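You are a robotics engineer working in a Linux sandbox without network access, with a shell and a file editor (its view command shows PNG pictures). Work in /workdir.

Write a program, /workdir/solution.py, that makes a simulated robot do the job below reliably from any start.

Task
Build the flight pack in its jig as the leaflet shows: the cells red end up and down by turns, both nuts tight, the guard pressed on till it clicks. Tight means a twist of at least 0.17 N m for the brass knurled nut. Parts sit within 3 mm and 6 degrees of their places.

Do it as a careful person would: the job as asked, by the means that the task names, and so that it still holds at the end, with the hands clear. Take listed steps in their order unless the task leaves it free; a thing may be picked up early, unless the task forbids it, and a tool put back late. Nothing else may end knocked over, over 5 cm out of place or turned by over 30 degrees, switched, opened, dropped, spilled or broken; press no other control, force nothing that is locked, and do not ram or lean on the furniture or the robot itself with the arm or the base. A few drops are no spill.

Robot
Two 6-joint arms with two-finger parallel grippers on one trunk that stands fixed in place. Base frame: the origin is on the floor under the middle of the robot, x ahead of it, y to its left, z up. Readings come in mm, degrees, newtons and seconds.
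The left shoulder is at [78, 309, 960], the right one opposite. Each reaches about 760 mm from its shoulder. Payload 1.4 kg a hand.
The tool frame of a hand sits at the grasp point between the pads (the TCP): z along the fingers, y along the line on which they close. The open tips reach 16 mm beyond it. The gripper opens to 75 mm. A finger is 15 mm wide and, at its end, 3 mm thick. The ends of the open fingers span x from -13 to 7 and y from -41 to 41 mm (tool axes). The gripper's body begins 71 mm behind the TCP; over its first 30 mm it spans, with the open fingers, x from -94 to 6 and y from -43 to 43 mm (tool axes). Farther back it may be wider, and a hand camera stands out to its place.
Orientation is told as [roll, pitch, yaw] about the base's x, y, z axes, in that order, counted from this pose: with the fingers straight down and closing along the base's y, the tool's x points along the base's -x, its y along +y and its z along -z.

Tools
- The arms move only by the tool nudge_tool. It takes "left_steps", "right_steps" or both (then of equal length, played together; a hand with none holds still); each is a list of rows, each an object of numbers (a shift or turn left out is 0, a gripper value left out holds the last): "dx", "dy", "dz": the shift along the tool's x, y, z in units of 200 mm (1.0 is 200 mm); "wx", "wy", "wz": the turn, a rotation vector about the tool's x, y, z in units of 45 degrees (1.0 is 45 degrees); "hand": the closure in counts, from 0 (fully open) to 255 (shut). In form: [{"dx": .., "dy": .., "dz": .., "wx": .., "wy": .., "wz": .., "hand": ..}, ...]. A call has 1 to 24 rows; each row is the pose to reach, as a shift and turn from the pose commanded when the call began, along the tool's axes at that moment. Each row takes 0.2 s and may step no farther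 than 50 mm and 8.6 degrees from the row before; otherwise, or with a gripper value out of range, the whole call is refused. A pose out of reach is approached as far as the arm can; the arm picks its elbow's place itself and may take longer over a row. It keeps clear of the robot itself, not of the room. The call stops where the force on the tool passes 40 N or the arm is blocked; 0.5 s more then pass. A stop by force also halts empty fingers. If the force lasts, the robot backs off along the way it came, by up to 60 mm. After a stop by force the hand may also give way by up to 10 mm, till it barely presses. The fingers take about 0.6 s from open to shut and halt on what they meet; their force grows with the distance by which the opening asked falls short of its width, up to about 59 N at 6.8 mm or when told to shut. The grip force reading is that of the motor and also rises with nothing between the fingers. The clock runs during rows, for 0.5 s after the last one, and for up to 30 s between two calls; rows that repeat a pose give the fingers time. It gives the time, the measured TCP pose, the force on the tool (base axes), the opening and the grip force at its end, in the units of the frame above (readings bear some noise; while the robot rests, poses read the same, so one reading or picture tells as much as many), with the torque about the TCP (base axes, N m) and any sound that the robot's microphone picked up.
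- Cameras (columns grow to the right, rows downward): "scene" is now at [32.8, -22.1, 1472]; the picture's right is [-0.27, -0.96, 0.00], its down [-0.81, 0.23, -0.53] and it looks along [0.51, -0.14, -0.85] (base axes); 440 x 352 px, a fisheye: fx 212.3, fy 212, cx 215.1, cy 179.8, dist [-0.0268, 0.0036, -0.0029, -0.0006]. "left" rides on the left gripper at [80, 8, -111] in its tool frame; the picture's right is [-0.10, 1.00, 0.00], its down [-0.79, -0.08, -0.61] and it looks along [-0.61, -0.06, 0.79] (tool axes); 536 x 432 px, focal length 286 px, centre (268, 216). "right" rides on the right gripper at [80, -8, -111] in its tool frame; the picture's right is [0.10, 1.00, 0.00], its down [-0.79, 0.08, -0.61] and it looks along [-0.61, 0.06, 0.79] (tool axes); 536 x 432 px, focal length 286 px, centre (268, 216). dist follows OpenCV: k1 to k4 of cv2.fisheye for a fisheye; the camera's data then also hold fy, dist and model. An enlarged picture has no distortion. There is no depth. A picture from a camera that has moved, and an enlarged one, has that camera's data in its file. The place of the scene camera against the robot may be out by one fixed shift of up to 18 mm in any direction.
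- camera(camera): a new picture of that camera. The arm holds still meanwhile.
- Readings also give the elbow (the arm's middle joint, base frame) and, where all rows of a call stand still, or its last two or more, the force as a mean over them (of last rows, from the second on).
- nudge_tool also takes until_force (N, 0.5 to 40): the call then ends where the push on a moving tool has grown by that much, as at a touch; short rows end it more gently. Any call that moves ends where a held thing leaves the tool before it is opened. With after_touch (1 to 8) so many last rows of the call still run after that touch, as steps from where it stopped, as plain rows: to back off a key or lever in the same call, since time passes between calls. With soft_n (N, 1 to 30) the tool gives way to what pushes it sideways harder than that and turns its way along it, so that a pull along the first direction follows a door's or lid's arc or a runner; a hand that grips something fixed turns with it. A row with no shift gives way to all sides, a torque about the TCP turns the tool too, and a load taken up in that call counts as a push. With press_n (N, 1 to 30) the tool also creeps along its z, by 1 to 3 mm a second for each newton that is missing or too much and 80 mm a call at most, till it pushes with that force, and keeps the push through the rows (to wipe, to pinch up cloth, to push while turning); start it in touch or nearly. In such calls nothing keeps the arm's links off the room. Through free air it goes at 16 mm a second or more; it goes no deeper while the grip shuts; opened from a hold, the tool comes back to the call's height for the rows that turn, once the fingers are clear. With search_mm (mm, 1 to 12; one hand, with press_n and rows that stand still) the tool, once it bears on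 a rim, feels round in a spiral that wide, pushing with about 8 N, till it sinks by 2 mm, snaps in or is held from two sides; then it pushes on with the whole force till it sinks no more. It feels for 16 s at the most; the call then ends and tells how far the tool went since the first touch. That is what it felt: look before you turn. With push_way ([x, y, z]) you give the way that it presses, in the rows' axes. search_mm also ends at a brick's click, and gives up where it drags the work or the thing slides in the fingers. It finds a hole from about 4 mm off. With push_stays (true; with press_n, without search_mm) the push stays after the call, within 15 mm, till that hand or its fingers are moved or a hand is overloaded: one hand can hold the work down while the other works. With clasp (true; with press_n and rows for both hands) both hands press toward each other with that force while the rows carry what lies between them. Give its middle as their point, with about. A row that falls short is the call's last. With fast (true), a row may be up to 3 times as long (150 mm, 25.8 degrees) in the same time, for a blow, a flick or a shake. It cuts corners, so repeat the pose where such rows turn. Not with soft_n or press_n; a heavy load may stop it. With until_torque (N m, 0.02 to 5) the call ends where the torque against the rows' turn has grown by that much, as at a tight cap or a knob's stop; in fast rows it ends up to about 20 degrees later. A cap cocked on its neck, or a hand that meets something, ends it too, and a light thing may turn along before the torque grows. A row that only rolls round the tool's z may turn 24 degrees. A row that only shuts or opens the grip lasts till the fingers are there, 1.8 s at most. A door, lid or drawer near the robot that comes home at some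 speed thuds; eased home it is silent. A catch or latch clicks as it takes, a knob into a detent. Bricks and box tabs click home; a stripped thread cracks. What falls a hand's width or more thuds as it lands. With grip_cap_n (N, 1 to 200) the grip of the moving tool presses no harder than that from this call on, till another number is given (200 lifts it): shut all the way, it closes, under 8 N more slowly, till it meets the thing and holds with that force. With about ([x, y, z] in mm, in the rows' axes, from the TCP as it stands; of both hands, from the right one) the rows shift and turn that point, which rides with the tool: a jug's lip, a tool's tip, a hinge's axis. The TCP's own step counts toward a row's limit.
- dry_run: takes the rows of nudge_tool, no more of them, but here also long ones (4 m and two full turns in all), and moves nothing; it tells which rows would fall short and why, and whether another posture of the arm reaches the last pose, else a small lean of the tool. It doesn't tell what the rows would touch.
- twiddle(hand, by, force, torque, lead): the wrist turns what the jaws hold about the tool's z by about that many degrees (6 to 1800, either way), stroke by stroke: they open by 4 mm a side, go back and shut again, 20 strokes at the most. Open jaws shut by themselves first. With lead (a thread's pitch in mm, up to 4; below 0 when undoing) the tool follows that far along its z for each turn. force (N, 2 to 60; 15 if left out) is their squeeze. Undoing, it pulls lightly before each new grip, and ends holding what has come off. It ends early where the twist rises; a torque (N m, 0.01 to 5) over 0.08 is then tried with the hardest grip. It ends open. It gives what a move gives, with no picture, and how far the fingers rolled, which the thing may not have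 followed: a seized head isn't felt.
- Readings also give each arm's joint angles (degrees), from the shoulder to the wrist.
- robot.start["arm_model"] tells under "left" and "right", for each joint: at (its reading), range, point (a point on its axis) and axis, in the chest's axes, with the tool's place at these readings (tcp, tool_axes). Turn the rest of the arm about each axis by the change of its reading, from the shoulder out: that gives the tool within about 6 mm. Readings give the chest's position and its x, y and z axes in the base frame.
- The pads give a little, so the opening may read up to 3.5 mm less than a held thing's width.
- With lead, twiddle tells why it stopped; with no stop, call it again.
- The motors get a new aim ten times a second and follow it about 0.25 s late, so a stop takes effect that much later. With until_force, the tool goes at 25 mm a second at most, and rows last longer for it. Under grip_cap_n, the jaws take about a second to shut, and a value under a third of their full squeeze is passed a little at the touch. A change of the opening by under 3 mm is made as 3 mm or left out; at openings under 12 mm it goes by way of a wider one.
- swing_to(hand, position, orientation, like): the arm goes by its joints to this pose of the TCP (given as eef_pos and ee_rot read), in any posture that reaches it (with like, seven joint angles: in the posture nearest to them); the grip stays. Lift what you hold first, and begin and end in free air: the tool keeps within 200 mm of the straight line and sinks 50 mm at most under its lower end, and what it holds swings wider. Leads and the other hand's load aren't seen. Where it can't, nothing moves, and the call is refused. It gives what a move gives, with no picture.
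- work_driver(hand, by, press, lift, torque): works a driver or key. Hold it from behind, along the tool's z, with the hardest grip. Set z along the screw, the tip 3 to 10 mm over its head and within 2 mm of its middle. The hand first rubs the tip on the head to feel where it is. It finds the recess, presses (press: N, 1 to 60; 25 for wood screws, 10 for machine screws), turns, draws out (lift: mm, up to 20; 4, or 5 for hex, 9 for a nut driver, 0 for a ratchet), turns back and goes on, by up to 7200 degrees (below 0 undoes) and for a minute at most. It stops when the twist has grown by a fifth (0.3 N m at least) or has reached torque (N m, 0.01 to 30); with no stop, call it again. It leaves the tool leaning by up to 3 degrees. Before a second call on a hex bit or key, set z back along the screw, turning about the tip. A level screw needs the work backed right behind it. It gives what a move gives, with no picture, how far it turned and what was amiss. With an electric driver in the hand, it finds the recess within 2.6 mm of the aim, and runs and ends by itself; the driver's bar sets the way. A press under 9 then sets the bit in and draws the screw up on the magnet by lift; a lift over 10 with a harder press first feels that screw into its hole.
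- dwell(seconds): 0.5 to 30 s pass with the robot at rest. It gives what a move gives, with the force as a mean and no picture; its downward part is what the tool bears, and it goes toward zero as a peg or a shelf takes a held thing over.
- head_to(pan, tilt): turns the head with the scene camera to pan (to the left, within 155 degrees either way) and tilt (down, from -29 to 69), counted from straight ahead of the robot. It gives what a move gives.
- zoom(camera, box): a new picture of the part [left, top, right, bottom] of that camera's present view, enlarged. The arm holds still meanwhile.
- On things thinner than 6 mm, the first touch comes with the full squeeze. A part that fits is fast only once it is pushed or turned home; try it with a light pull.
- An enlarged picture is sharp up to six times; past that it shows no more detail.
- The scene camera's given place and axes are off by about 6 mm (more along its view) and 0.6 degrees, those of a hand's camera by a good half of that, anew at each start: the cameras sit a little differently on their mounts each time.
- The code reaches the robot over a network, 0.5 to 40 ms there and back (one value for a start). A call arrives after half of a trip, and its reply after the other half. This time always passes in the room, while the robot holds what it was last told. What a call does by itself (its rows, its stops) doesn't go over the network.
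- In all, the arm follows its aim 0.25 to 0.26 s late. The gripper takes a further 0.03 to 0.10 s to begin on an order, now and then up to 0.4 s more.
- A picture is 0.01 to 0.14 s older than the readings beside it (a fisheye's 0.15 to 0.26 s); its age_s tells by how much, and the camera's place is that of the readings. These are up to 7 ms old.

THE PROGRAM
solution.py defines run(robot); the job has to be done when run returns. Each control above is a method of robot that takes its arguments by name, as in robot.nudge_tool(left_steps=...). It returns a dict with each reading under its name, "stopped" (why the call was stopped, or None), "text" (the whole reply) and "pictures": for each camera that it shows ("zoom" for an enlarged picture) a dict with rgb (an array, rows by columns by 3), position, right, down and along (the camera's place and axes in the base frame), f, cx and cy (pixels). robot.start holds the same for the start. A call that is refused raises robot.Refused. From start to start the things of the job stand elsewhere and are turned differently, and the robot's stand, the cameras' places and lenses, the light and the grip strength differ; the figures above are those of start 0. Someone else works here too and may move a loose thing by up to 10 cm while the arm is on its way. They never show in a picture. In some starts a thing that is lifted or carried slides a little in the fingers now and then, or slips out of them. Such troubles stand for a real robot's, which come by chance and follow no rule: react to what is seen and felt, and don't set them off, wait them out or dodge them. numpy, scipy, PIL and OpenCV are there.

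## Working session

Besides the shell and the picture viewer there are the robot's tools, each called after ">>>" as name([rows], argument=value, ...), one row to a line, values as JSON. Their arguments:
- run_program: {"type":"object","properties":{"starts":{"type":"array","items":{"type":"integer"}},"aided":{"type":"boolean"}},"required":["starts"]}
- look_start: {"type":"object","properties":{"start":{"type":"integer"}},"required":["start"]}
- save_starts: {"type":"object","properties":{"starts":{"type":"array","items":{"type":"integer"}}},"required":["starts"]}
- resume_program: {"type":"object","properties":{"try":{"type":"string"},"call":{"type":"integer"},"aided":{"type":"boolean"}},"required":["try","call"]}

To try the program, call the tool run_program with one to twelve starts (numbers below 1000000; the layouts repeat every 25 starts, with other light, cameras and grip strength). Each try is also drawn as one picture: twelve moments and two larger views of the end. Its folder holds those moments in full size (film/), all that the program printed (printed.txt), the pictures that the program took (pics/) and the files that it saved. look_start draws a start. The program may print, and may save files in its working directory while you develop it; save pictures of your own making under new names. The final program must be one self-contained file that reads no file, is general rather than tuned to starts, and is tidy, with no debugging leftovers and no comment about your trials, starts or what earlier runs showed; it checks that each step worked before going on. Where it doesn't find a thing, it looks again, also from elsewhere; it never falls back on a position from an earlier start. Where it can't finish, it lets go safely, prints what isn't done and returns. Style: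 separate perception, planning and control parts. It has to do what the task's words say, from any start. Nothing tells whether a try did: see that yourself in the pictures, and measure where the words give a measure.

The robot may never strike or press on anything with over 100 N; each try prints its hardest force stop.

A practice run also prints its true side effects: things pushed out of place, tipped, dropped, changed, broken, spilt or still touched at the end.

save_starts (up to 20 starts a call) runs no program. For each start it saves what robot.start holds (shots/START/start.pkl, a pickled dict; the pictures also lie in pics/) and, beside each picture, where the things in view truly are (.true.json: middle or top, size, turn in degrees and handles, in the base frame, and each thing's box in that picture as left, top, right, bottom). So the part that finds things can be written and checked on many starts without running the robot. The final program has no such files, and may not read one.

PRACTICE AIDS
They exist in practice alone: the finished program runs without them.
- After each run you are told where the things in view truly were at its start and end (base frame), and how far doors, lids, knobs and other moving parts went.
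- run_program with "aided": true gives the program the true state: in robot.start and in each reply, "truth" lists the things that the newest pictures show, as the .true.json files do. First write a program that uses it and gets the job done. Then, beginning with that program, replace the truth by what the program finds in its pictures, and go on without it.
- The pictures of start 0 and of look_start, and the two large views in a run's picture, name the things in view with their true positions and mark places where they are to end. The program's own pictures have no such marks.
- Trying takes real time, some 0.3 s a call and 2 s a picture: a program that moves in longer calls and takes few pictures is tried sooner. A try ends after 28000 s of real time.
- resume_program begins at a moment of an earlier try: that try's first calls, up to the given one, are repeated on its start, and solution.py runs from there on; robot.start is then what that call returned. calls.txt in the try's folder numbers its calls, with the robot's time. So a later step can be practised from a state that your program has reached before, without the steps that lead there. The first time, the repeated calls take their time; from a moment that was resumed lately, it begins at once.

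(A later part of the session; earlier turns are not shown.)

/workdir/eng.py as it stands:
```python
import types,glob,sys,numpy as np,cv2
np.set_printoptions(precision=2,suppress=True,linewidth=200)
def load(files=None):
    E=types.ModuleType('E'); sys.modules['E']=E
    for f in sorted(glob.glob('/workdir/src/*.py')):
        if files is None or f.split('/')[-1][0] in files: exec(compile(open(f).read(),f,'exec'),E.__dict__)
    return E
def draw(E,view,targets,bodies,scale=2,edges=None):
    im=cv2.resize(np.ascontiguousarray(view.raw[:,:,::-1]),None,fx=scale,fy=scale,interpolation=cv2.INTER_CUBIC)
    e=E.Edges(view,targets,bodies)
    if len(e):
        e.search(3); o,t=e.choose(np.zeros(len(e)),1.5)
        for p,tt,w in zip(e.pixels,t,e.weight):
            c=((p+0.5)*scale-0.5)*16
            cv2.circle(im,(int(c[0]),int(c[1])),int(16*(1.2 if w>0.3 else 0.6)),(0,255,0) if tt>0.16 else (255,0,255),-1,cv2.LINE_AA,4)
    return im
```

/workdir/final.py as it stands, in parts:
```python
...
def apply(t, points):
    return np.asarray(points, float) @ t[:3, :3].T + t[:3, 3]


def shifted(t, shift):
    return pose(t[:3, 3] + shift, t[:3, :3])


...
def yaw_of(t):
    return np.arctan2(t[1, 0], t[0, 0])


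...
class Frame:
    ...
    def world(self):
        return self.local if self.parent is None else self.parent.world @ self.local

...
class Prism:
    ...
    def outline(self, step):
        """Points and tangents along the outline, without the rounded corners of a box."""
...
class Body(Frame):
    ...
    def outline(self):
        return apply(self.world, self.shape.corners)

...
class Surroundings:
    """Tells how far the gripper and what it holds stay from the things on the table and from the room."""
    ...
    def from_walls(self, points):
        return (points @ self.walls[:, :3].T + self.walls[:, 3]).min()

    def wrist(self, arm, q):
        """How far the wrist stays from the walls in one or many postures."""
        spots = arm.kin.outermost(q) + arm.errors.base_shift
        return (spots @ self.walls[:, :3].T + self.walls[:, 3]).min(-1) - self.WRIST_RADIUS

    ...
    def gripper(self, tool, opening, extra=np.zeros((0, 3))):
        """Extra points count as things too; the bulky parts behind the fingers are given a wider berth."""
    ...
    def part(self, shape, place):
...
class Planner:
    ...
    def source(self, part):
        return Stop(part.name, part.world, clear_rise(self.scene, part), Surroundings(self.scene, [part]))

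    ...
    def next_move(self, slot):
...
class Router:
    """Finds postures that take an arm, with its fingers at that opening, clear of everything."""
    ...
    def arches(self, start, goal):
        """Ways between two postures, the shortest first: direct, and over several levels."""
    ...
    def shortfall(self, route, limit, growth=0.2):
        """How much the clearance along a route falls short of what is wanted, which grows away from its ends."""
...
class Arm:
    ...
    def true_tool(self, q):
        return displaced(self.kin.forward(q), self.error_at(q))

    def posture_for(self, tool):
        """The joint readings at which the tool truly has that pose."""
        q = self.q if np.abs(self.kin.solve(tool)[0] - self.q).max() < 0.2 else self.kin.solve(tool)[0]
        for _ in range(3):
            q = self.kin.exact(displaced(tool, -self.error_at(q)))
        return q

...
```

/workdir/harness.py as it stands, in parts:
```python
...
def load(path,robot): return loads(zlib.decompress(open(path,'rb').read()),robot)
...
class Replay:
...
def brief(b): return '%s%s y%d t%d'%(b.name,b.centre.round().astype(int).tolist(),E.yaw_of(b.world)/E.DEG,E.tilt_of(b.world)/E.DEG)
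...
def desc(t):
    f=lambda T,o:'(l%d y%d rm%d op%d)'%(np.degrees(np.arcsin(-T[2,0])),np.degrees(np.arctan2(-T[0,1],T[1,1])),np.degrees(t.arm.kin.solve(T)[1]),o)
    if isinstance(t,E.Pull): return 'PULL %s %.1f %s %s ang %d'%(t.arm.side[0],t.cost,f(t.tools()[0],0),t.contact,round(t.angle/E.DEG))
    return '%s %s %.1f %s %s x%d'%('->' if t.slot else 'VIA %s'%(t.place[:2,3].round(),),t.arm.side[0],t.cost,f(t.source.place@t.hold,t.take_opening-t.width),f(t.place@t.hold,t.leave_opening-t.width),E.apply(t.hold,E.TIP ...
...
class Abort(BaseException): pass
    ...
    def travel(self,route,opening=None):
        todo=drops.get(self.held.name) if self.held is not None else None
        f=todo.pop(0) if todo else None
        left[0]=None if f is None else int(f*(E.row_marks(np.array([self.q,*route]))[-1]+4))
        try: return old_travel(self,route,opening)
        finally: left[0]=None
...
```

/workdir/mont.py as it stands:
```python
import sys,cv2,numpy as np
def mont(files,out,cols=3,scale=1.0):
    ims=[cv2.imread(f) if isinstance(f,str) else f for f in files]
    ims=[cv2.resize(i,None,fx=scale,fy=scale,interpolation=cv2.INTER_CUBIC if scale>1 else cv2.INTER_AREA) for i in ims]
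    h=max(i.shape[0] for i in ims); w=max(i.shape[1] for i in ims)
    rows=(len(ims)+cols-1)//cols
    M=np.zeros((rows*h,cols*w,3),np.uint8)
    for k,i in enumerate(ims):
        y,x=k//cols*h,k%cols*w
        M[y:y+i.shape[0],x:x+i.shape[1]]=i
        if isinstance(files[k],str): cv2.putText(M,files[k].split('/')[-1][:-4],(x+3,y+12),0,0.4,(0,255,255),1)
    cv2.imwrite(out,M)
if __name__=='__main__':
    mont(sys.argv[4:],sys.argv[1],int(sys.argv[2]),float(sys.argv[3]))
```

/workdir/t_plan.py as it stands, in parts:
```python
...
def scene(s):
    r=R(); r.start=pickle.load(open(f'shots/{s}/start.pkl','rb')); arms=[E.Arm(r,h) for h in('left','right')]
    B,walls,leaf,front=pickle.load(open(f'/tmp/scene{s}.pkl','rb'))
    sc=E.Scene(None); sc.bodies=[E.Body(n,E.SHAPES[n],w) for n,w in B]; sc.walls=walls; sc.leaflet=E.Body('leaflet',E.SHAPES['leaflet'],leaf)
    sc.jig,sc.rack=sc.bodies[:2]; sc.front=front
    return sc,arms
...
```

```bash
cd /workdir; ls runs/042_start1 | tr '\n' ' ' | cut -c1-1500; echo; grep -n "no clear\|== fill\|next_move\|PRINT" runs/042_start1/trace.txt | cut -c1-220
```

```text
calls.txt ck_0028.pkl ck_0099.pkl ck_0159.pkl ck_0196.pkl ck_0267.pkl ck_0303.pkl ck_0343.pkl ck_0384.pkl ck_0444.pkl ck_0521.pkl ck_0585.pkl ck_0623.pkl ck_0688.pkl ck_0723.pkl ck_0738.pkl ck_0749.pkl ck_0760.pkl ck_0771.pkl ck_0782.pkl ck_0793.pkl ck_0840.pkl ck_0886.pkl ck_1034.pkl ck_1290.pkl ck_1333.pkl ck_1342.pkl film film.png moves.pkl o0032.jpg o0034.jpg o0038.jpg o0041.jpg o0045.jpg o0049.jpg o0053.jpg o0057.jpg o0061.jpg o0065.jpg o0069.jpg o0073.jpg o0077.jpg o0081.jpg o0085.jpg o0089.jpg o0093.jpg o0099.jpg o0103.jpg o0110.jpg o0115.jpg o0119.jpg o0123.jpg o0131.jpg o0135.jpg o0139.jpg o0143.jpg o0147.jpg o0153.jpg o0159.jpg o0166.jpg o0169.jpg o0172.jpg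 o0176.jpg o0201.jpg o0205.jpg o0208.jpg o0212.jpg o0216.jpg o0228.jpg o0232.jpg o0236.jpg o0240.jpg o0244.jpg o0248.jpg o0252.jpg o0256.jpg o0261.jpg o0267.jpg o0274.jpg o0277.jpg o0281.jpg o0285.jpg o0289.jpg o0293.jpg o0303.jpg o0311.jpg o0314.jpg o0317.jpg o0321.jpg o0350.jpg o0353.jpg o0357.jpg o0361.jpg o0366.jpg o0374.jpg o0384.jpg o0390.jpg o0394.jpg o0398.jpg o0402.jpg o0407.jpg o0420.jpg o0424.jpg o0428.jpg o0432.jpg o0438.jpg o0444.jpg o0449.jpg o0453.jpg o0457.jpg o0461.jpg o0466.jpg o0473.jpg o0477.jpg o0481.jpg o0485.jpg o0489.jpg o0493.jpg o0497.jpg o0501.jpg o0505.jpg o0509.jpg o0515.jpg o0521.jpg o0528.jpg o0534.jpg o0540.jpg o0544.jpg o0549.jpg o0557.jpg o0561.jpg o0565.jpg o0569.jpg o0573.jpg o0579.jpg o0585.jpg o0592.jpg o0595.jpg o0599.jpg o0603.jpg o0609.jpg o0613.jpg o0623.jpg o0632.jpg o063

6:== fill shell 0 ck 28
7:next_move [28-28 t57] shell[390, -335, 786] y-90 t0 -> r 1.6 (l15 y89 rm18 op18) (l15 y89 rm12 op18) x14 real 93
34:== fill cell 1 ck 99
35:next_move [99-99 t117] cell[482, 106, 777] y89 t0 -> r 1.9 (l29 y39 rm13 op18) (l30 y59 rm20 op18) x0 real 223
57:== fill cell 2 ck 159
58:next_move [159-159 t175] cell[482, 158, 777] y89 t0 -> l 2.7 (l34 y59 rm28 op18) (l35 y-30 rm16 op12) x0 real 318
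67:## PRINT cell: dropped on purpose
72:== fill cell 2 ck 196
73:next_move [196-196 t216] cell[538, 106, 777] y89 t0 -> l 3.6 (l34 y-60 rm28 op18) (l34 y-30 rm16 op12) x0 real 396
99:== fill cell 3 ck 267
100:next_move [267-267 t296] cell[366, 134, 749] y-85 t90 VIA [379.0 352.0] l 11.1 (l0 y4 rm34 op18) (l0 y98 rm34 op18) x0 real 505
115:== fill cell 3 ck 303
116:next_move [303-303 t337] cell[381, 319, 749] y8 t89 -> l 8.2 (l-29 y-81 rm37 op18) (l59 y0 rm20 op18) x0 real 558
126:## PRINT cell: dropped on purpose
131:== fill cell 3 ck 343
132:next_move [343-343 t381] cell[355, 144, 749] y119 t90 VIA [369.0 475.0] l 11.7 (l0 y29 rm39 op18) (l0 y-80 rm23 op18) x0 real 654
147:== fill cell 3 ck 384
148:next_move [384-384 t445] cell[372, 442, 749] y9 t90 -> l 9.2 (l-30 y-80 rm39 op18) (l59 y0 rm20 op18) x0 real 733
170:== fill cell 4 ck 444
171:next_move [444-444 t512] cell[482, 210, 777] y89 t179 -> l 4.9 (l34 y-60 rm39 op18) (l34 y-80 rm9 op18) x0 real 823
199:== fill cell 5 ck 521
200:next_move [521-521 t582] cell[538, 158, 777] y89 t179 -> r 7.4 (l44 y39 rm7 op18) (l45 y89 rm22 op18) x0 real 935
222:== fill cell 6 ck 585
223:next_move [585-585 t657] cell[537, 210, 777] y89 t179 VIA [421.0 6.0] l 3.6 (l0 y89 rm17 op18) (l0 y-139 rm22 op18) x0 real 1042
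237:== fill cell 6 ck 623
238:next_move [623-623 t714] cell[419, 8, 773] y-139 t179 -> r 0.6 (l-14 y140 rm22 op18) (l-15 y-90 rm17 op18) x0 real 1121
262:== fill spacer 7 ck 688
263:next_move [688-688 t795] spacer[458, -317, 745] y89 t0 -> r 1.2 (l-14 y-90 rm31 op18) (l-15 y-90 rm13 op18) x-14 real 1253
282:== fill board 8 ck 723
283:next_move [723-723 t839] board[625, -295, 750] y-30 t0 -> r 8.5 (l40 y59 rm1 op7) (l39 y0 rm35 op18) x25 real 1328
284:grasp [723-723] RAISED Trouble('no clear way for the arm')
285:## PRINT board: no clear way for the arm
290:== fill board 8 ck 738
291:next_move [738-738 t852] board[625, -295, 750] y-30 t0 -> r 9.7 (l39 y59 rm1 op18) (l39 y0 rm35 op18) x26 real 1368
292:grasp [738-738] RAISED Trouble('no clear way for the arm')
293:## PRINT board: no clear way for the arm
298:== fill board 8 ck 749
299:next_move [749-749 t852] board[625, -295, 750] y-30 t0 -> r 10.7 (l40 y59 rm1 op18) (l39 y0 rm35 op18) x26 real 1398
300:grasp [749-749] RAISED Trouble('no clear way for the arm')
301:## PRINT board: no clear way for the arm
306:== fill board 8 ck 760
307:next_move [760-760 t852] board[625, -295, 750] y-30 t0 -> r 11.7 (l40 y59 rm1 op18) (l39 y0 rm35 op18) x26 real 1429
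308:grasp [760-760] RAISED Trouble('no clear way for the arm')
309:## PRINT board: no clear way for the arm
314:== fill board 8 ck 771
315:next_move [771-771 t852] board[625, -295, 750] y-30 t0 -> r 12.7 (l39 y59 rm1 op18) (l39 y0 rm35 op18) x25 real 1460
316:grasp [771-771] RAISED Trouble('no clear way for the arm')
317:## PRINT board: no clear way for the arm
322:== fill board 8 ck 782
323:next_move [782-782 t852] board[625, -295, 750] y-30 t0 -> r 13.7 (l40 y59 rm1 op18) (l39 y0 rm35 op18) x26 real 1491
324:grasp [782-782] RAISED Trouble('no clear way for the arm')
325:## PRINT board: no clear way for the arm
330:== fill board 8 ck 793
331:next_move [793-793 t852] board[625, -295, 750] y-30 t0 -> r 14.7 (l44 y59 rm6 op18) (l44 y0 rm38 op18) x25 real 1521
351:== fill cover 9 ck 840
352:next_move [840-840 t990] cover[401, -87, 745] y-68 t0 -> r 1.4 (l-15 y-68 rm32 op18) (l-14 y-89 rm13 op18) x15 real 1614
377:== fill nut 10 ck 886
378:next_move [886-886 t1044] nut[432, 66, 747] y0 t0 -> r 1.4 (l29 y-10 rm21 op18) (l29 y39 rm18 op12) x0 real 1715
420:== fill nut 11 ck 1034
421:next_move [1034-1034 t1312] nut[417, 188, 747] y0 t0 -> r 2.5 (l34 y49 rm15 op18) (l34 y79 rm23 op18) x0 real 2121
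492:== fill guard 12 ck 1290
493:next_move [1290-1290 t1793] guard[450, 282, 747] y96 t0 -> l 6.9 (l45 y6 rm33 op17) (l44 y0 rm8 op7) x0 real 3003
505:## PRINT guard: dropped on purpose
510:== fill guard 12 ck 1333
511:next_move [1333-1333] RAISED Trouble('no way to move the guard')
512:## PRINT guard: no way to move the guard
517:== fill guard 12 ck 1342
518:next_move [1342-1342] RAISED Trouble('no way to move the guard')
519:## PRINT guard: no way to move the guard
```

```bash
cd /workdir; cat > /tmp/t6.py <<'E'
import sys; sys.path.insert(0,'/workdir')
from harness import *
import harness; harness.log=print
J=load('runs/042_start1/ck_0723.pkl',Replay([]))
slot=E.SLOTS[8]
p=J.planner.next_move(slot); print(desc(p))
arm=p.arm
print('walls',[ (w[:3,3].round(),round(E.yaw_of(w)/E.DEG)) for w in J.scene.walls],'base shift',arm.errors.base_shift)
tool=E.shifted(p.part.world@p.hold,E.UP*p.source.rise)
q=arm.posture_for(tool); print(q/E.DEG, arm.q/E.DEG, 'lim',arm.kin.limits.T/E.DEG)
R=E.Router(arm,J.scene,p.take_opening)
print('wrist gaps',R.around.wrist(arm,q),R.around.wrist(arm,arm.q),'gap',R.around.travel(tool,p.take_opening,None))
for rises in ((0,0),(0,60),(60,0),(30,30)):
    ends,sf=zip(*map(R.upright,(arm.q,q),rises)); print(rises,sf)
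    print([round(R.shortfall(r,100),1) for r in R.arches(*ends)])
print([brief(b) for b in J.scene.bodies])
E
python3 /tmp/t6.py; grep -n "review" runs/042_start*/trace.txt | cut -c1-170
```

```text
-> r 8.5 (l40 y59 rm1 op7) (l39 y0 rm35 op18) x25
walls [(array([ 588.0, -549.0,  740.0]), -45), (array([589.0, 396.0, 740.0]), 45)] base shift [ 6.7 -3.4  1.6]
[ -7.9  73.2  35.6  52.7  52.2 -59.9] [ 14.8  52.8  61.6  61.4  73.3 106.2] lim [[-148.0  -88.0    2.0  -88.0    2.0 -118.0]
 [ 173.0  118.0  175.0   88.0  178.0  118.0]]
wrist gaps 17.997449151277806 220.89165552920974 gap 4.39324951171875
(0, 0) (0.0, 0.0)
[np.float64(27.2), np.float64(26.1), np.float64(18.6), np.float64(23.0), np.float64(18.2), np.float64(18.8), np.float64(13.7), np.float64(21.7), np.float64(21.3), np.float64(17.0), np.float64(16.6), np.float64(23.6), np.float64(16.4), np.float64(13.3), np.float64(13.7), np.float64(21.0), np.float64(14.1), np.float64(15.0), np.float64(14.1), np.float64(17.1), np.float64(13.7), np.float64(13.5), np.float64(13.7), np.float64(16.0), np.float64(14.4), np.float64(13.6), np.float64(14.4), np.float64(13.7), np.float64(13.7), np.float64(14.6), np.float64(14.6), np.float64(13.5), np.float64(13.5), np.float64(15.1), np.float64(15.1), np.float64(13.6), np.float64(13.6), np.float64(13.9), np.float64(14.9), np.float64(14.5), np.float64(13.9), np.float64(14.9), np.float64(14.5), np.float64(14.4), np.float64(14.4), np.float64(13.9), np.float64(13.9), np.float64(13.7), np.float64(13.7)]
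(0, 60) (0.0, inf)
[np.float64(30.0), np.float64(30.0), np.float64(30.0), np.float64(19.4), np.float64(19.4), np.float64(27.6), np.float64(14.0), np.float64(21.3), np.float64(13.7), np.float64(28.7), np.float64(22.6), np.float64(28.7), np.float64(22.6), np.float64(18.3), np.float64(18.3), np.float64(25.7), np.float64(20.4), np.float64(17.1), np.float64(15.8), np.float64(10.0), np.float64(14.3), np.float64(14.3), np.float64(13.3), np.float64(20.3), np.float64(17.2), np.float64(15.2), np.float64(13.2), np.float64(10.7), np.float64(15.2), np.float64(15.2), np.float64(10.7), np.float64(17.4), np.float64(10.0), np.float64(14.2), np.float64(14.2), np.float64(10.7), np.float64(10.7), np.float64(14.9), np.float64(14.9), np.float64(15.7), np.float64(15.3), np.float64(14.2), np.float64(14.2), np.float64(15.7), np.float64(15.3), np.float64(15.5), np.float64(15.5), np.float64(15.2), np.float64(15.2)]
(60, 0) (0.0, 0.0)
[np.float64(27.3), np.float64(26.5), np.float64(14.3), np.float64(22.9), np.float64(14.5), np.float64(18.2), np.float64(13.5), np.float64(16.8), np.float64(13.5), np.float64(15.7), np.float64(14.6), np.float64(14.4), np.float64(14.2), np.float64(24.2), np.float64(13.9), np.float64(13.2), np.float64(13.5), np.float64(14.1), np.float64(14.1), np.float64(20.7), np.float64(14.3), np.float64(14.5), np.float64(14.3), np.float64(13.5), np.float64(17.6), np.float64(13.5), np.float64(13.5), np.float64(16.3), np.float64(14.6), np.float64(13.6), np.float64(14.6), np.float64(13.6), np.float64(13.6), np.float64(15.0), np.float64(13.6), np.float64(13.6), np.float64(15.0), np.float64(13.9), np.float64(14.8), np.float64(14.6), np.float64(13.9), np.float64(14.8), np.float64(14.6), np.float64(14.5), np.float64(14.5), np.float64(13.9), np.float64(13.9), np.float64(13.7), np.float64(13.7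)]
(30, 30) (0.0, inf)
[np.float64(26.7), np.float64(26.7), np.float64(14.4), np.float64(25.5), np.float64(13.3), np.float64(21.6), np.float64(14.1), np.float64(18.7), np.float64(14.3), np.float64(24.6), np.float64(17.5), np.float64(16.6), np.float64(14.7), np.float64(14.0), np.float64(15.1), np.float64(14.5), np.float64(13.8), np.float64(23.2), np.float64(15.3), np.float64(13.0), np.float64(14.4), np.float64(20.0), np.float64(13.7), np.float64(13.6), np.float64(13.7), np.float64(17.7), np.float64(14.5), np.float64(13.5), np.float64(14.4), np.float64(13.5), np.float64(14.4), np.float64(14.6), np.float64(14.6), np.float64(14.9), np.float64(14.9), np.float64(14.5), np.float64(14.5), np.float64(13.9), np.float64(14.5), np.float64(15.2), np.float64(14.2), np.float64(13.9), np.float64(14.5), np.float64(15.2), np.float64(14.2), np.float64(14.6), np.float64(14.6), np.float64(14.0), np.float64(14.0)]
['jig[529, -77, 747] y-90 t0', 'rack[510, 158, 750] y89 t0', 'stand[524, -317, 747] y89 t0', 'cell[529, -23, 783] y107 t0', 'shell[529, -77, 793] y-90 t0', 'cell[529, -66, 783] y117 t0', 'cell[529, -88, 783] y141 t179', 'cell[529, -45, 783] y71 t179', 'board[625, -295, 750] y-30 t0', 'spacer[529, -77, 806] y89 t0', 'cover[401, -87, 745] y-68 t0', 'nut[431, 66, 746] y0 t0', 'nut[417, 188, 747] y0 t0', 'guard[451, 282, 747] y101 t0', 'cell[529, -109, 783] y87 t0', 'cell[529, -131, 783] y-8 t179']
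runs/042_start1/trace.txt:101:review 271 cell[366, 134, 749] y-85 t90 ['0.36 t89', '0.05 t89'] T[362, 140, 749] y-85 t90
runs/042_start1/trace.txt:111:review 300 cell[381, 320, 749] y8 t89 ['0.33 t89', '0.06 t89'] T[376, 326, 749] y9 t90
runs/042_start1/trace.txt:117:review 308 cell[381, 319, 749] y8 t89 ['0.41 t90', '0.12 t89'] T[376, 326, 749] y9 t90
runs/042_start1/trace.txt:133:review 347 cell[355, 144, 749] y119 t90 ['0.35 t89', '0.07 t90'] T[350, 150, 749] y-60 t90
runs/042_start1/trace.txt:143:review 381 cell[371, 443, 749] y9 t90 ['0.29 t90', '0.12 t90'] T[366, 448, 749] y-171 t90
runs/042_start1/trace.txt:149:review 387 cell[372, 442, 749] y9 t90 ['0.37 t90', '0.15 t89'] T[366, 448, 749] y-171 t90
runs/042_start1/trace.txt:233:review 620 cell[419, 8, 773] y-139 t179 ['0.27 t179', '0.06 t0'] T[415, 15, 772] y41 t180
runs/042_start1/trace.txt:239:review 629 cell[419, 8, 773] y-139 t179 ['0.21 t179', '0.07 t0'] T[415, 15, 772] y41 t180
runs/042_start1/trace.txt:353:review 844 cover[401, -87, 745] y-68 t0 ['0.73 t0', '0.57 t0'] T[398, -81, 745] y-68 t0
runs/042_start1/trace.txt:379:review 890 nut[432, 66, 747] y0 t0 ['0.37 t0', '0.19 t89'] T[428, 72, 746] y86 t0
runs/042_start1/trace.txt:422:review 1040 nut[417, 188, 747] y0 t0 ['0.30 t0', '0.17 t90'] T[413, 194, 746] y-107 t0
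runs/042_start1/trace.txt:494:review 1296 guard[450, 282, 747] y96 t0 ['0.45 t0', '0.40 t89'] T[446, 288, 747] y-82 t0
runs/042_start13/trace.txt:117:review 342 cell[406, 319, 749] y7 t90 ['0.41 t90', '0.15 t89'] T[410, 310, 749] y-172 t90
runs/042_start13/trace.txt:123:review 348 cell[405, 319, 749] y8 t90 ['0.50 t90', '0.26 t89'] T[410, 310, 749] y-172 t90
runs/042_start13/trace.txt:189:review 531 cell[407, -14, 773] y46 t179 ['0.49 t179', '0.10 t0'] T[409, -22, 772] y-134 t180
runs/042_start13/trace.txt:195:review 540 cell[406, -13, 773] y46 t179 ['0.46 t179', '-'] T[409, -22, 772] y-134 t180
runs/042_start13/trace.txt:234:review 633 cell[567, -37, 773] y0 t179 ['0.43 t179', '0.25 t0'] T[562, -46, 782] y-160 t180
runs/042_start13/trace.txt:255:review 696 cell[412, 0, 773] y13 t180 ['0.51 t179', '0.12 t0'] T[414, -9, 772] y-167 t180
runs/042_start13/trace.txt:261:review 705 cell[411, 0, 773] y13 t180 ['0.19 t179', '0.00 t0'] T[414, -9, 772] y-167 t180
runs/042_start13/trace.txt:379:review 974 cover[662, -308, 745] y56 t0 ['0.73 t0', '0.74 t0'] T[663, -318, 745] y56 t0
runs/042_start13/trace.txt:392:review 1009 cover[593, -296, 745] y84 t0 ['0.54 t0', '0.55 t0'] T[594, -306, 745] y84 t0
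runs/042_start13/trace.txt:402:review 1039 cover[476, -282, 745] y-85 t0 ['0.58 t0', '0.47 t0'] T[478, -290, 745] y-86 t0
runs/042_start13/trace.txt:408:review 1046 cover[476, -281, 745] y-85 t0 ['0.79 t0', '0.54 t0'] T[478, -290, 745] y-86 t0
runs/042_start13/trace.txt:430:review 1088 nut[470, 29, 747] y0 t0 ['0.36 t0', '0.22 t179'] T[472, 20, 746] y-126 t0
runs/042_start13/trace.txt:475:review 1238 nut[442, 79, 747] y0 t0 ['0.44 t0', '0.23 t179'] T[445, 70, 746] y63 t0
runs/042_start13/trace.txt:555:review 1529 guard[546, 315, 747] y86 t0 ['0.80 t0', '0.55 t90'] T[550, 305, 747] y-94 t0
runs/042_start13/trace.txt:565:review 1557 guard[405, 50, 747] y11 t0 ['0.73 t0', '0.52 t90'] T[407, 42, 747] y-168 t0
runs/042_start13/trace.txt:571:review 1566 guard[405, 50, 747] y11 t0 ['0.66 t0', '0.44 t179'] T[407, 42, 747] y-168 t0
runs/042_start14/trace.txt:122:review 317 cell[418, 257, 749] y-22 t89 ['0.41 t90', '0.18 t89'] T[421, 249, 749] y159 t90
runs/042_start14/trace.txt:128:review 325 cell[418, 257, 749] y69 t90 ['0.40 t90', '0.19 t89'] T[421, 249, 749] y159 t90
runs/042_start14/trace.txt:208:review 527 cell[412, 159, 773] y130 t179 ['0.44 t179', '0.06 t0'] T[415, 152, 772] y-50 t180
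runs/042_start14/trace.txt:214:review 536 cell[411, 159, 773] y130 t179 ['0.36 t179', '0.08 t0'] T[415, 152, 772] y-50 t180
```

View /workdir/runs/042_start1/film.png

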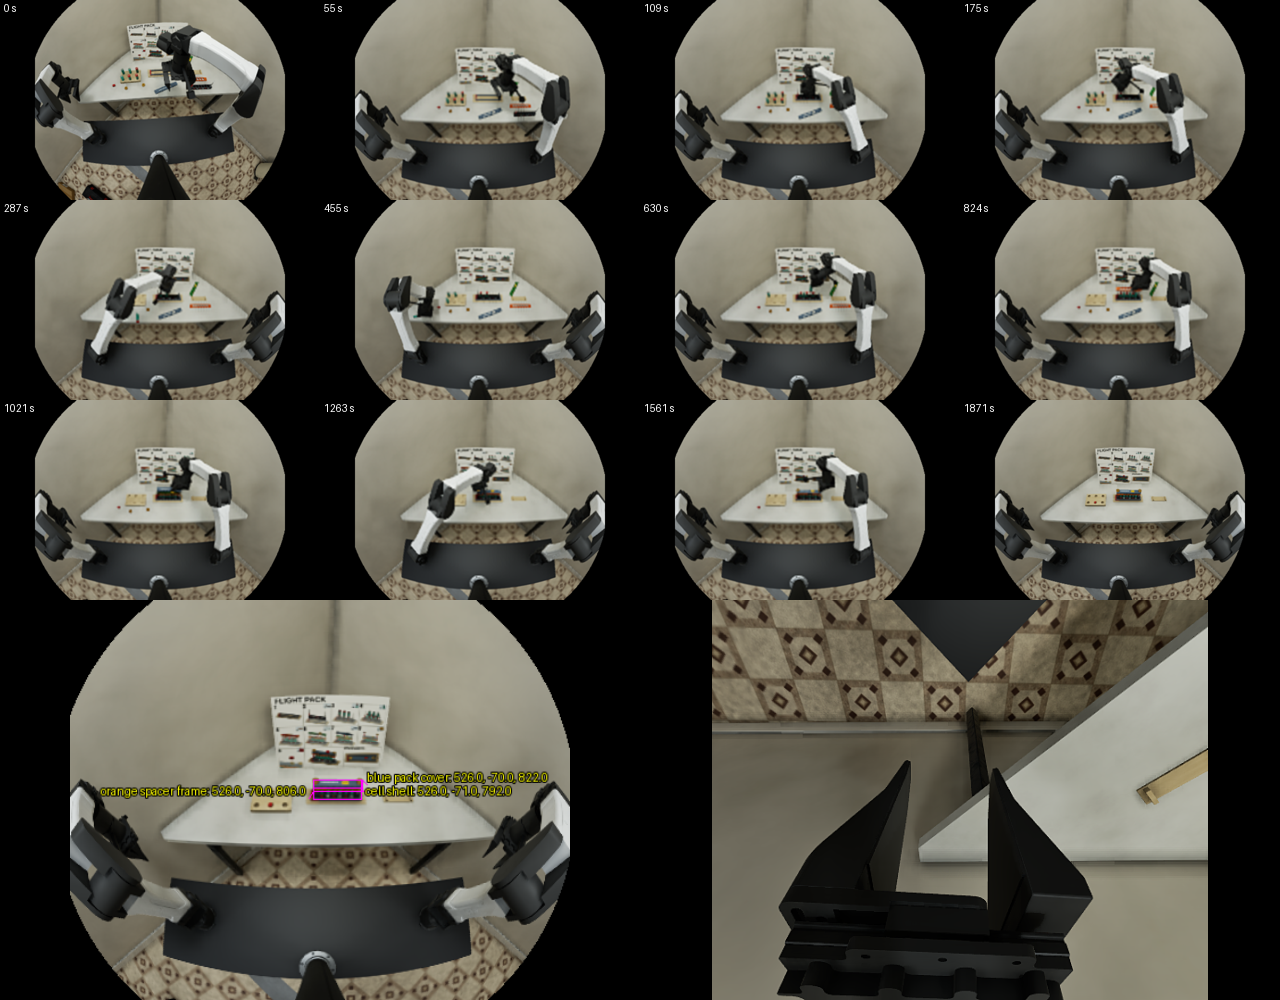

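```bash
cd /workdir; cat >> /tmp/t6.py <<'E'
import numpy as np
routes=R.arches(arm.q,q); k=int(np.argmin([R.shortfall(r,100) for r in routes])); route=np.array(routes[k]); print(route/E.DEG)
lengths = np.r_[0, np.cumsum(np.abs(np.diff(route, axis=0) * R.LEVERS).sum(1) + 1e-6)]
for a in np.linspace(lengths[-1]-400,lengths[-1],21):
    qq=np.array([np.interp(a,lengths,c) for c in route.T]); t=arm.true_tool(qq)
    A=R.around
    print(round(lengths[-1]-a),t[:3,3].round(),'gap %.1f'%A.travel(t,p.take_opening,None),'wall %.1f'%A.from_walls(E.apply(t,A.PALM_CORNERS)),'wrist %.1f'%A.wrist(arm,qq))
E
python3 /tmp/t6.py | tail -27
```

```text
['jig[529, -77, 747] y-90 t0', 'rack[510, 158, 750] y89 t0', 'stand[524, -317, 747] y89 t0', 'cell[529, -23, 783] y107 t0', 'shell[529, -77, 793] y-90 t0', 'cell[529, -66, 783] y117 t0', 'cell[529, -88, 783] y141 t179', 'cell[529, -45, 783] y71 t179', 'board[625, -295, 750] y-30 t0', 'spacer[529, -77, 806] y89 t0', 'cover[401, -87, 745] y-68 t0', 'nut[431, 66, 746] y0 t0', 'nut[417, 188, 747] y0 t0', 'guard[451, 282, 747] y101 t0', 'cell[529, -109, 783] y87 t0', 'cell[529, -131, 783] y-8 t179']
[[ 14.8  52.8  61.6  61.4  73.3 106.2]
 [ 14.8  42.8  81.6  51.4  73.3 106.2]
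 [ -4.5  47.1  74.7  51.9  62.8  23.2]
 [ -7.9  71.2  35.6  54.7  52.2 -59.9]
 [ -7.9  73.2  35.6  52.7  52.2 -59.9]]
400 [ 575.0 -286.0  821.0] gap 11.4 wall 90.7 wrist 53.7
380 [ 578.0 -287.0  820.0] gap 11.4 wall 89.2 wrist 51.6
360 [ 582.0 -289.0  819.0] gap 11.3 wall 87.8 wrist 49.6
340 [ 585.0 -291.0  819.0] gap 11.2 wall 86.5 wrist 47.6
320 [ 589.0 -292.0  818.0] gap 11.2 wall 85.2 wrist 45.6
300 [ 593.0 -294.0  817.0] gap 11.2 wall 84.1 wrist 43.6
280 [ 596.0 -296.0  816.0] gap 11.1 wall 83.0 wrist 41.7
260 [ 600.0 -297.0  815.0] gap 10.2 wall 82.0 wrist 39.8
240 [ 603.0 -299.0  814.0] gap 8.7 wall 81.1 wrist 37.9
220 [ 607.0 -300.0  813.0] gap 8.2 wall 80.3 wrist 36.0
200 [ 611.0 -302.0  813.0] gap 8.0 wall 79.6 wrist 34.2
180 [ 614.0 -303.0  812.0] gap 7.9 wall 79.0 wrist 32.4
160 [ 618.0 -305.0  811.0] gap 7.8 wall 78.4 wrist 30.7
140 [ 622.0 -306.0  810.0] gap 7.4 wall 77.9 wrist 28.9
120 [ 625.0 -308.0  810.0] gap 7.0 wall 76.2 wrist 27.2
100 [ 629.0 -309.0  809.0] gap 6.7 wall 73.2 wrist 25.5
80 [ 633.0 -310.0  809.0] gap 6.4 wall 70.4 wrist 23.9
60 [ 636.0 -312.0  808.0] gap 6.0 wall 67.6 wrist 22.3
40 [ 640.0 -313.0  808.0] gap 5.5 wall 64.4 wrist 20.7
20 [ 643.0 -314.0  803.0] gap 4.3 wall 60.2 wrist 19.2
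0 [ 644.0 -314.0  790.0] gap 4.4 wall 58.9 wrist 18.0
```

```bash
cd /workdir; cat >> /tmp/t6.py <<'E'
for qq in (q,route[-2],(route[-2]+route[-3])/2):
    t=arm.true_tool(qq); print(t[:3,3].round(),t[:3,:3].round(2).tolist())
    for b in [*J.scene.bodies,J.scene.leaflet]:
        S=E.Surroundings(J.scene,[x for x in [*J.scene.bodies,J.scene.leaflet] if x is not b])
        g=S.gripper(t,p.take_opening)
        if g<25: print('  ',brief(b),round(g,1))
    print('  low',E.apply(t,A.PALM_CORNERS)[:,2].min()-740)
print(J.scene.leaflet.outline.round())
E
python3 /tmp/t6.py | tail -22
```

```text
40 [ 640.0 -313.0  808.0] gap 5.5 wall 64.4 wrist 20.7
20 [ 643.0 -314.0  803.0] gap 4.3 wall 60.2 wrist 19.2
0 [ 644.0 -314.0  790.0] gap 4.4 wall 58.9 wrist 18.0
[ 644.0 -314.0  790.0] [[-0.39, -0.86, 0.33], [-0.66, 0.51, 0.55], [-0.64, 0.0, -0.77]]
   board[625, -295, 750] y-30 t0 10.9
   leaflet[672, -62, 885] y-88 t0 4.4
  low 77.88423289145737
[ 642.0 -314.0  808.0] [[-0.39, -0.86, 0.33], [-0.66, 0.51, 0.55], [-0.64, 0.0, -0.77]]
   board[625, -295, 750] y-30 t0 23.6
   leaflet[672, -62, 885] y-88 t0 5.3
  low 95.35271815421152
[ 570.0 -283.0  823.0] [[-0.91, -0.34, 0.23], [-0.19, 0.85, 0.49], [-0.36, 0.4, -0.84]]
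   leaflet[672, -62, 885] y-88 t0 15.6
  low 116.83904752953185
[[ 659.0  157.0  740.0]
 [ 659.0  157.0 1030.0]
 [ 669.0  158.0  740.0]
 [ 669.0  158.0 1030.0]
 [ 674.0 -282.0  740.0]
 [ 674.0 -282.0 1030.0]
 [ 684.0 -282.0  740.0]
 [ 684.0 -282.0 1030.0]]
```

```bash
cd /workdir; cut -c1-330 runs/042_start8/trace.txt | head -60
```

```text
take_stock [9-16 t17] 16 ['shell[416, -163, 787] y-79 t0', 'board[420, 65, 757] y146 t5', 'spacer[458, -20, 745] y90 t0', 'cover[639, -168, 745] y23 t0', 'nut[442, 181, 747] y0 t0', 'nut[428, 250, 747] y0 t0', 'guard[446, 458, 747] y58 t0'] TRUTH [('shell', [414, -160, 786], -80, 0), ('cell', [478, 376, 776], -90, 0), ('cell', [
place_camera [18-20 t43] 0.95/192 [-1.8 -3.4 0.3 -0.1 0.0 0.2]
place_hand [20-21 t43] 0.92/1065 [-8.1 3.9 -0.2 -2.1 0.1 0.8]
place_camera [25-27 t59] 0.96/193 [2.8 1.3 0.3 -0.2 0.1 -0.3]
place_hand [27-28 t59] 0.87/764 [-4.4 -0.4 -0.8 -2.7 -1.0 -0.8]
== fill shell 0 ck 28
next_move [28-28 t59] board[413, 69, 757] y146 t5 VIA [386.0 81.0] l 4.9 (l5 y-32 rm32 op18) (l0 y-82 rm34 op18) x25 real 99
observe [32-35 t80] board sup 0.93/435 tool [2.1 1.8 -0.0 0.1 0.2 0.1] part [0.1 0.1 0.7 -0.4 -0.4 0.1] worst 0.84/175 shell
locate [32-35 t80] board[413, 69, 757] y147 t5 T[419, 66, 758] y147 t6
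observe [39-42 t88] board sup 0.89/403 tool [0.1 0.5 0.3 0.0 0.1 0.0] part [0.0 -0.0 0.2 -0.1 -0.1 0.0] worst 0.76/43 stand
observe [44-47 t92] board sup 0.87/380 tool [-0.2 -0.2 0.3 0.0 0.1 -0.1] part [-0.0 0.0 0.1 -0.2 -0.0 -0.0] worst 0.84/198 spacer
grasp [28-48 t94] board w 12.9 miss [0.6 0.1 -0.2 0.3 -0.3 0.0]
observe [49-51 t97] board sup 0.92/161 tool [-0.4 -0.1 0.1 0.1 0.0 -0.0] part [-0.2 -0.0 -0.1 -0.3 0.0 -0.1] worst 0.87/196 shell
observe [52-55 t101] board sup 0.92/224 tool [0.2 -0.0 0.6 0.1 0.3 0.3] part [-0.0 0.0 -0.1 0.0 -0.0 -0.0] worst 0.64/56 nut
observe [56-59 t104] board sup 0.90/221 tool [0.2 -0.3 -0.0 -0.0 -0.0 -0.0] part [0.1 -0.0 0.1 -0.2 -0.0 0.0] worst 0.56/50 nut
swing [60-61 t109]  [-2.3 1.7 -0.1 0.5 0.7 0.2] F [-2.0 0.3 2.9]
observe [64-67 t114] board sup 0.91/481 tool [0.4 0.1 0.0 -0.1 -0.1 0.1] part [-0.2 -0.2 -0.1 -0.5 -0.1 0.0] worst 0.78/64 nut
locate [64-67 t114] board[383, 82, 750] y97 t0 T[389, 80, 750] y97 t0
put_down [51-67 t114]
== fill shell 0 ck 67
next_move [67-67 t114] shell[409, -157, 786] y-79 t0 -> l 2.8 (l29 y-79 rm14 op18) (l29 y-89 rm23 op18) x0 real 189
observe [69-72 t121] shell sup 0.84/596 tool [-0.8 1.6 -4.1 0.5 0.0 -0.1] part [-0.6 -0.1 0.2 -0.0 0.1 0.1] worst 0.69/80 stand
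locate [69-72 t121] shell[409, -157, 787] y-79 t0 T[414, -160, 786] y-80 t0
observe [76-77 t129] shell sup 0.82/146 tool [0.5 0.8 -0.2 0.1 -0.1 0.1] part [0.1 -0.3 0.0 -0.0 0.0 0.0] worst 1.00/44 stand
observe [78-79 t132] shell sup 0.78/122 tool [-0.6 -0.3 -0.2 -0.0 -0.0 -0.1] part [0.0 0.2 0.0 -0.0 0.0 0.0] worst 1.00/42 spacer
grasp [67-80 t133] shell w 26.5 miss [0.9 -1.0 0.0 -0.0 0.1 0.0]
observe [81-82 t136] shell sup 0.80/125 tool [-0.1 0.4 -0.3 0.1 0.1 0.1] part [0.2 -1.0 -0.1 0.1 -0.0 0.1] worst 0.99/44 stand
## DROP shell from [500.4 38.0 837.3]
bring [82-84] RAISED Slip('dropped on purpose')
## PRINT shell: dropped on purpose
back_off [84-89 t153]
back_off [89-89 t153]
take_stock [92-102 t153] 15 ['board[384, 83, 750] y96 t0', 'spacer[441, -107, 745] y102 t0', 'cover[628, -162, 745] y23 t0', 'nut[422, 253, 747] y0 t0', 'nut[435, 184, 747] y0 t0', 'guard[441, 459, 747] y58 t0'] TRUTH [('shell', [520, -22, 757], -87, 90), ('cell', [478, 376, 776], -90, 0), ('cell', [478, 428, 776], -90, 180), ('
place_hand [104-105 t174] 0.92/968 [-7.3 4.0 -0.3 -2.1 0.3 0.9]
place_hand [106-107 t182] 0.91/440 [-7.5 5.2 -0.7 -1.1 1.2 0.9]
place_hand [109-110 t191] 0.90/720 [-8.0 2.6 0.5 -2.2 -0.8 1.0]
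place_hand [113-114 t207] 0.88/720 [-4.2 -0.5 -0.8 -2.8 -0.9 -1.0]
place_hand [115-116 t215] 0.92/531 [-5.9 2.3 0.6 -2.5 0.6 -0.8]
place_hand [118-119 t224] 0.91/324 [-0.9 -1.5 -1.7 -2.4 -2.0 -1.1]
look_round [102-119 t224]
== fill shell 0 ck 119
next_move [119-119 t224] shell[389, 591, 787] y-16 t0 -> l 1.2 (l4 y-16 rm27 op18) (l4 y-89 rm17 op18) x-14 real 343
observe [123-125] RAISED Trouble('the shell is not where it should be')
locate [123-125] RAISED Trouble('the shell is not where it should be')
grasp [119-125] RAISED Trouble('the shell is not where it should be')
## PRINT shell: the shell is not where it should be
back_off [125-129 t255]
back_off [129-129 t255]
take_stock [132-142 t255] 15 ['board[383, 83, 750] y96 t0', 'spacer[441, -107, 745] y102 t0', 'cover[628, -162, 745] y23 t0', 'nut[435, 184, 747] y0 t0', 'nut[422, 253, 747] y0 t0', 'guard[441, 459, 747] y58 t0'] TRUTH [('shell', [520, -22, 757], -87, 90), ('cell', [478, 376, 776], -90, 0), ('cell', [478, 428, 776], -90, 180), (
place_hand [144-145 t276] 0.92/976 [-7.5 4.0 -0.3 -2.1 0.3 0.8]
place_hand [146-147 t284] 0.92/429 [-7.9 5.0 -0.7 -1.2 1.2 0.7]
place_hand [149-150 t292] 0.90/724 [-7.6 1.7 0.8 -2.4 -0.9 0.7]
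place_hand [153-154 t308] 0.89/713 [-4.7 0.0 -0.6 -2.8 -0.8 -0.9]
place_hand [155-156 t316] 0.91/529 [-5.9 2.2 0.4 -2.4 0.5 -0.9]
place_hand [158-159 t325] 0.91/325 [-0.8 -1.5 -1.7 -2.3 -2.0 -1.1]
look_round [142-159 t325]
== fill shell 0 ck 159
next_move [159-159 t325] shell[400, 596, 787] y-16 t0 -> l 1.7 (l9 y-16 rm28 op18) (l9 y-89 rm20 op18) x-30 real 463
observe [163-165] RAISED Trouble('the shell is not where it should be')
locate [163-165] RAISED Trouble('the shell is not where it should be')
```

```bash
cd /workdir; grep -v "^observe" runs/042_start13/trace.txt | cut -c1-170 | sed -n 95,215p
```

```text
next_move [534-534 t584] cell[406, -13, 773] y46 t179 -> r 6.9 (l-29 y-63 rm28 op18) (l-30 y-89 rm10 op18) x0 real 999
review 540 cell[406, -13, 773] y46 t179 ['0.46 t179', '-'] T[409, -22, 772] y-134 t180
locate [538-543 t602] cell[406, -14, 773] y46 t179 T[409, -22, 772] y-134 t180
grasp [534-551 t612] cell w 17.2 miss [-0.3 0.7 0.2 -0.2 0.2 0.1]
lower [561-564 t630] True [1.2 -3.2 32.0 -0.5 -0.2 0.1] F [-3.5 0.0 -0.1]
bring [554-565 t633]  [-0.1 2.6 30.5 0.6 0.2 -0.0] F [-0.2 0.1 -0.2]
align [565-592 t648] [0.7 -0.2 0.0 -0.3 0.1 -0.0] h 7.2
swing [592-593 t651]  [1.3 -1.7 12.2 -1.3 0.2 -0.7] F [-3.6 -0.5 1.4]
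engage [565-596 t651]  [0.5 -0.8 12.6 -1.3 0.0 -0.4] F [-3.6 -0.5 1.4]
lower [596-597 t654] False [-2.8 -0.1 12.5 -0.1 0.7 0.3] F [3.3 -1.5 5.7]
rock [597-598 t657]
lower [598-599 t658] False [-1.9 0.1 11.3 0.2 0.9 0.4] F [-1.6 -2.2 5.9]
rock [599-600 t661]
lower [600-601 t663] False [-2.3 0.2 11.3 -0.0 1.0 0.0] F [-2.4 -0.8 5.3]
rock [601-602 t666]
lower [602-603 t667] False [-2.9 0.2 11.3 0.1 1.1 0.2] F [-2.4 -2.1 5.7]
rock [603-604 t670]
lower [604-605 t672] False [-2.7 0.1 11.3 -0.0 1.3 0.2] F [-3.9 -1.2 5.8]
rock [605-606 t675]
slide_home [596-606 t675] False [-2.7 0.2 11.3 0.2 1.4 0.5] F [-1.9 -2.0 6.2]
back_off [612-612 t680]
back_off [612-616 t693]
take_stock [619-629 t693] 16 ['board[625, -284, 757] y0 t3', 'spacer[519, -263, 745] y93 t0', 'cover[662, -309, 745] y56 t0', 'cell[567, -37, 773] y0 t179', 'nut[470, 28,
look_round [629-629 t693]
== fill cell 5 ck 629
next_move [629-629 t693] cell[567, -37, 773] y0 t179 -> r 10.5 (l35 y69 rm14 op18) (l34 y70 rm15 op18) x0 real 1218
review 633 cell[567, -37, 773] y0 t179 ['0.43 t179', '0.25 t0'] T[562, -46, 782] y-160 t180
locate [631-636 t720] cell[559, -36, 782] y0 t179 T[562, -46, 782] y-160 t180
grasp [629-652 t742] cell w 16.8 miss [-0.0 -0.3 -0.5 -0.2 0.1 0.0]
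lower [652-652 t742] True [0.2 -0.3 -0.4 -0.3 -0.1 -0.2] F [2.6 1.3 0.3]
slide_home [652-656 t742] True [-0.2 0.2 -0.5 -0.2 0.0 -0.2] F [3.6 0.4 3.8]
== fill cell 6 ck 662
next_move [662-662 t748] cell[566, 209, 777] y90 t179 VIA [414.0 -2.0] l 6.1 (l20 y-9 rm20 op18) (l20 y-86 rm28 op18) x0 real 1280
locate [666-669 t767] cell[566, 209, 777] y90 t179 T[569, 200, 776] y-90 t180
grasp [662-676 t774] cell w 17.2 miss [0.5 0.6 0.4 0.0 -0.2 -0.0]
swing [690-691 t793]  [-2.5 2.1 -0.5 0.7 1.0 0.1] F [-1.8 0.4 3.5]
review 696 cell[412, 0, 773] y13 t180 ['0.51 t179', '0.12 t0'] T[414, -9, 772] y-167 t180
locate [694-699 t798] cell[411, 0, 773] y13 t180 T[414, -9, 772] y-167 t180
put_down [679-699 t798]
== fill cell 6 ck 699
next_move [699-699 t798] cell[411, 0, 773] y13 t180 -> r 2.6 (l-29 y143 rm25 op18) (l-30 y-89 rm12 op18) x0 real 1356
review 705 cell[411, 0, 773] y13 t180 ['0.19 t179', '0.00 t0'] T[414, -9, 772] y-167 t180
locate [703-708 t818] cell[412, -1, 773] y13 t180 T[414, -9, 772] y-167 t180
grasp [699-715 t825] cell w 17.2 miss [-0.4 -0.0 0.2 0.0 -0.1 0.2]
lower [730-733 t861] True [-0.3 -1.3 34.1 -0.2 -0.2 0.0] F [0.8 0.3 0.3]
bring [718-734 t864]  [0.8 -1.6 24.1 -0.4 -0.2 -0.0] F [-2.8 0.3 -0.6]
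align [734-749 t871] [0.4 -0.4 0.0 -0.1 -0.2 -0.0] h 4.3
swing [749-750 t874]  [0.4 -1.8 14.5 -0.7 -0.5 0.0] F [-2.0 0.2 0.0]
engage [734-753 t874]  [0.5 -1.4 15.4 -0.8 -0.7 0.0] F [-2.0 0.2 0.0]
lower [753-755 t877] True [0.1 -0.3 -0.2 0.1 -0.1 -0.0] F [-1.8 -0.3 1.6]
slide_home [753-759 t878] True [-0.3 -0.6 0.6 -0.0 -0.1 -0.0] F [-4.9 -0.9 2.3]
== fill spacer 7 ck 765
next_move [765-765 t884] spacer[519, -263, 745] y93 t0 -> r 8.1 (l-20 y-86 rm15 op7) (l-19 y-89 rm10 op18) x-71 real 1480
locate [767-770 t892] spacer[519, -263, 745] y93 t0 T[520, -272, 745] y-87 t0
grasp [765-779 t902] spacer w 26.5 miss [0.4 -0.9 0.7 -0.1 0.0 -0.1]
!! 783 nudge_tool None ['heard: thud'] 36.3 40.6
## DROP spacer from [543.1 -137.9 881.5]
bring [782-784] RAISED Slip('dropped on purpose')
## PRINT spacer: dropped on purpose
back_off [784-784 t910]
back_off [784-788 t918]
take_stock [791-800 t918] 16 ['board[625, -284, 757] y0 t3', 'spacer[477, -197, 745] y124 t0', 'cover[662, -309, 745] y56 t0', 'nut[470, 28, 747] y0 t0', 'nut[443, 79, 74
look_round [800-800 t918]
== fill spacer 7 ck 800
next_move [800-800 t918] spacer[477, -197, 745] y124 t0 -> r 3.1 (l-29 y124 rm26 op18) (l-30 y-89 rm11 op18) x15 real 1549
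locate [802-805 t940] spacer[477, -197, 745] y124 t0 T[479, -206, 745] y-56 t180
grasp [800-812 t950] spacer w 26.5 miss [-0.4 -0.4 -0.4 0.0 -0.3 -0.2]
bring [814-819 t967]  [-0.7 -1.7 44.5 -0.1 0.0 0.2] F [-3.1 0.1 -0.3]
align [819-827 t972] [0.1 -0.2 0.0 0.1 -0.2 0.2] h 3.7
swing [827-828 t974]  [-0.0 -0.5 36.0 0.1 -0.3 0.2] F [-0.7 0.4 0.7]
rock [830-831 t978]
engage [819-833 t978]  [0.4 -1.2 31.2 -1.2 -0.3 0.3] F [-4.1 -1.0 0.1]
lower [833-836 t983] True [-0.7 0.0 3.0 -0.0 0.0 0.2] F [0.3 -0.1 1.5]
rock [839-840 t988]
lower [840-840 t988] True [-0.6 0.4 0.7 0.5 0.6 0.2] F [-3.5 -0.5 2.8]
slide_home [833-843 t990] True [-0.3 0.1 0.4 0.5 0.5 0.0] F [-2.4 -1.5 2.6]
== fill board 8 ck 848
next_move [848-848 t995] board[625, -284, 757] y0 t3 VIA [447.0 -377.0] r 9.4 (l32 y0 rm16 op18) (l30 y-99 rm26 op18) x26 real 1673
locate [850-853 t1005] board[624, -283, 758] y0 t3 T[625, -293, 758] y0 t3
grasp [848-873 t1026] board w 12.9 miss [1.0 0.3 1.1 0.1 0.2 -0.1]
swing [887-888 t1044]  [-3.4 0.9 -1.0 0.0 0.8 0.0] F [-0.8 0.9 3.0]
locate [891-894 t1050] board[445, -376, 750] y-99 t0 T[445, -385, 750] y-99 t0
put_down [876-894 t1050]
back_off [894-894 t1050]
back_off [894-897 t1060]
take_stock [900-908 t1060] 16 ['board[444, -376, 750] y-99 t0', 'cover[662, -308, 745] y56 t0', 'nut[470, 28, 747] y0 t0', 'nut[443, 79, 747] y0 t0', 'guard[546, 315, 747
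look_round [908-908 t1060]
== fill board 8 ck 908
next_move [908-908 t1060] board[444, -376, 750] y-99 t0 -> r 4.1 (l29 y-9 rm49 op7) (l29 y0 rm16 op18) x25 real 1781
locate [909-912 t1076] board[445, -376, 750] y-98 t0 T[445, -385, 750] y-99 t0
grasp [908-922 t1088] board w 20.7 miss [0.2 -0.5 1.0 -0.1 -0.0 -0.0]
bring [925-930 t1103]  [0.3 -1.0 28.0 -0.3 -0.1 0.1] F [0.3 0.5 -1.0]
align [930-938 t1108] [0.2 0.1 0.0 -0.1 -0.1 0.1] h 5.1
swing [938-939 t1111]  [0.6 -1.2 19.3 -0.8 -0.4 0.2] F [-2.3 -2.6 -0.2]
engage [930-941 t1111]  [0.6 -0.7 20.1 -0.1 -0.3 0.1] F [-2.3 -2.6 -0.2]
lower [941-943 t1115] False [-1.1 1.0 8.3 0.3 0.2 -0.0] F [0.1 0.4 5.6]
rock [943-944 t1118]
lower [944-945 t1119] False [-1.7 5.0 7.4 1.5 -0.0 0.6] F [-0.5 0.4 5.5]
rock [945-946 t1122]
lower [946-947 t1123] False [0.2 1.2 6.5 0.6 -0.2 0.1] F [-0.5 0.3 4.8]
rock [947-948 t1126]
lower [948-949 t1128] False [-1.6 1.1 6.6 0.8 -0.3 0.3] F [0.5 0.4 5.3]
rock [949-950 t1131]
lower [950-951 t1132] False [0.2 2.1 6.5 0.8 -0.3 0.1] F [-0.5 1.0 5.1]
rock [951-952 t1135]
slide_home [941-952 t1135] False [0.0 3.4 6.8 1.1 -0.2 0.2] F [-1.9 -0.4 5.3]
back_off [957-957 t1140]
back_off [957-960 t1151]
take_stock [963-970 t1151] 16 ['cover[662, -308, 745] y56 t0', 'nut[470, 28, 747] y0 t0', 'nut[443, 79, 747] y0 t0', 'guard[546, 315, 747] y86 t0'] TRUTH [('shell', [561,
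look_round [970-970 t1151]
== fill cover 9 ck 970
next_move [970-970 t1151] cover[662, -308, 745] y56 t0 PULL r 17.3 (l45 y2 rm9 op0) [52.0 -13.5] ang 60 real 1934
review 974 cover[662, -308, 745] y56 t0 ['0.73 t0', '0.74 t0'] T[663, -318, 745] y56 t0
locate [972-977 t1172] cover[662, -308, 745] y56 t0 T[663, -318, 745] y56 t0
pull [970-991 t1193]
back_off [991-991 t1193]
back_off [991-995 t1204]
take_stock [998-1005 t1204] 16 ['cover[593, -296, 745] y84 t0', 'nut[470, 28, 747] y0 t0', 'nut[443, 79, 747] y0 t0', 'guard[546, 315, 747] y86 t0'] TRUTH [('shell', [561
look_round [1005-1005 t1204]
== fill cover 9 ck 1005
next_move [1005-1005 t1204] cover[593, -296, 745] y84 t0 VIA [479.0 -281.0] r 12.5 (l-24 y-95 rm2 op7) (l-24 y94 rm31 op18) x71 real 2013
```

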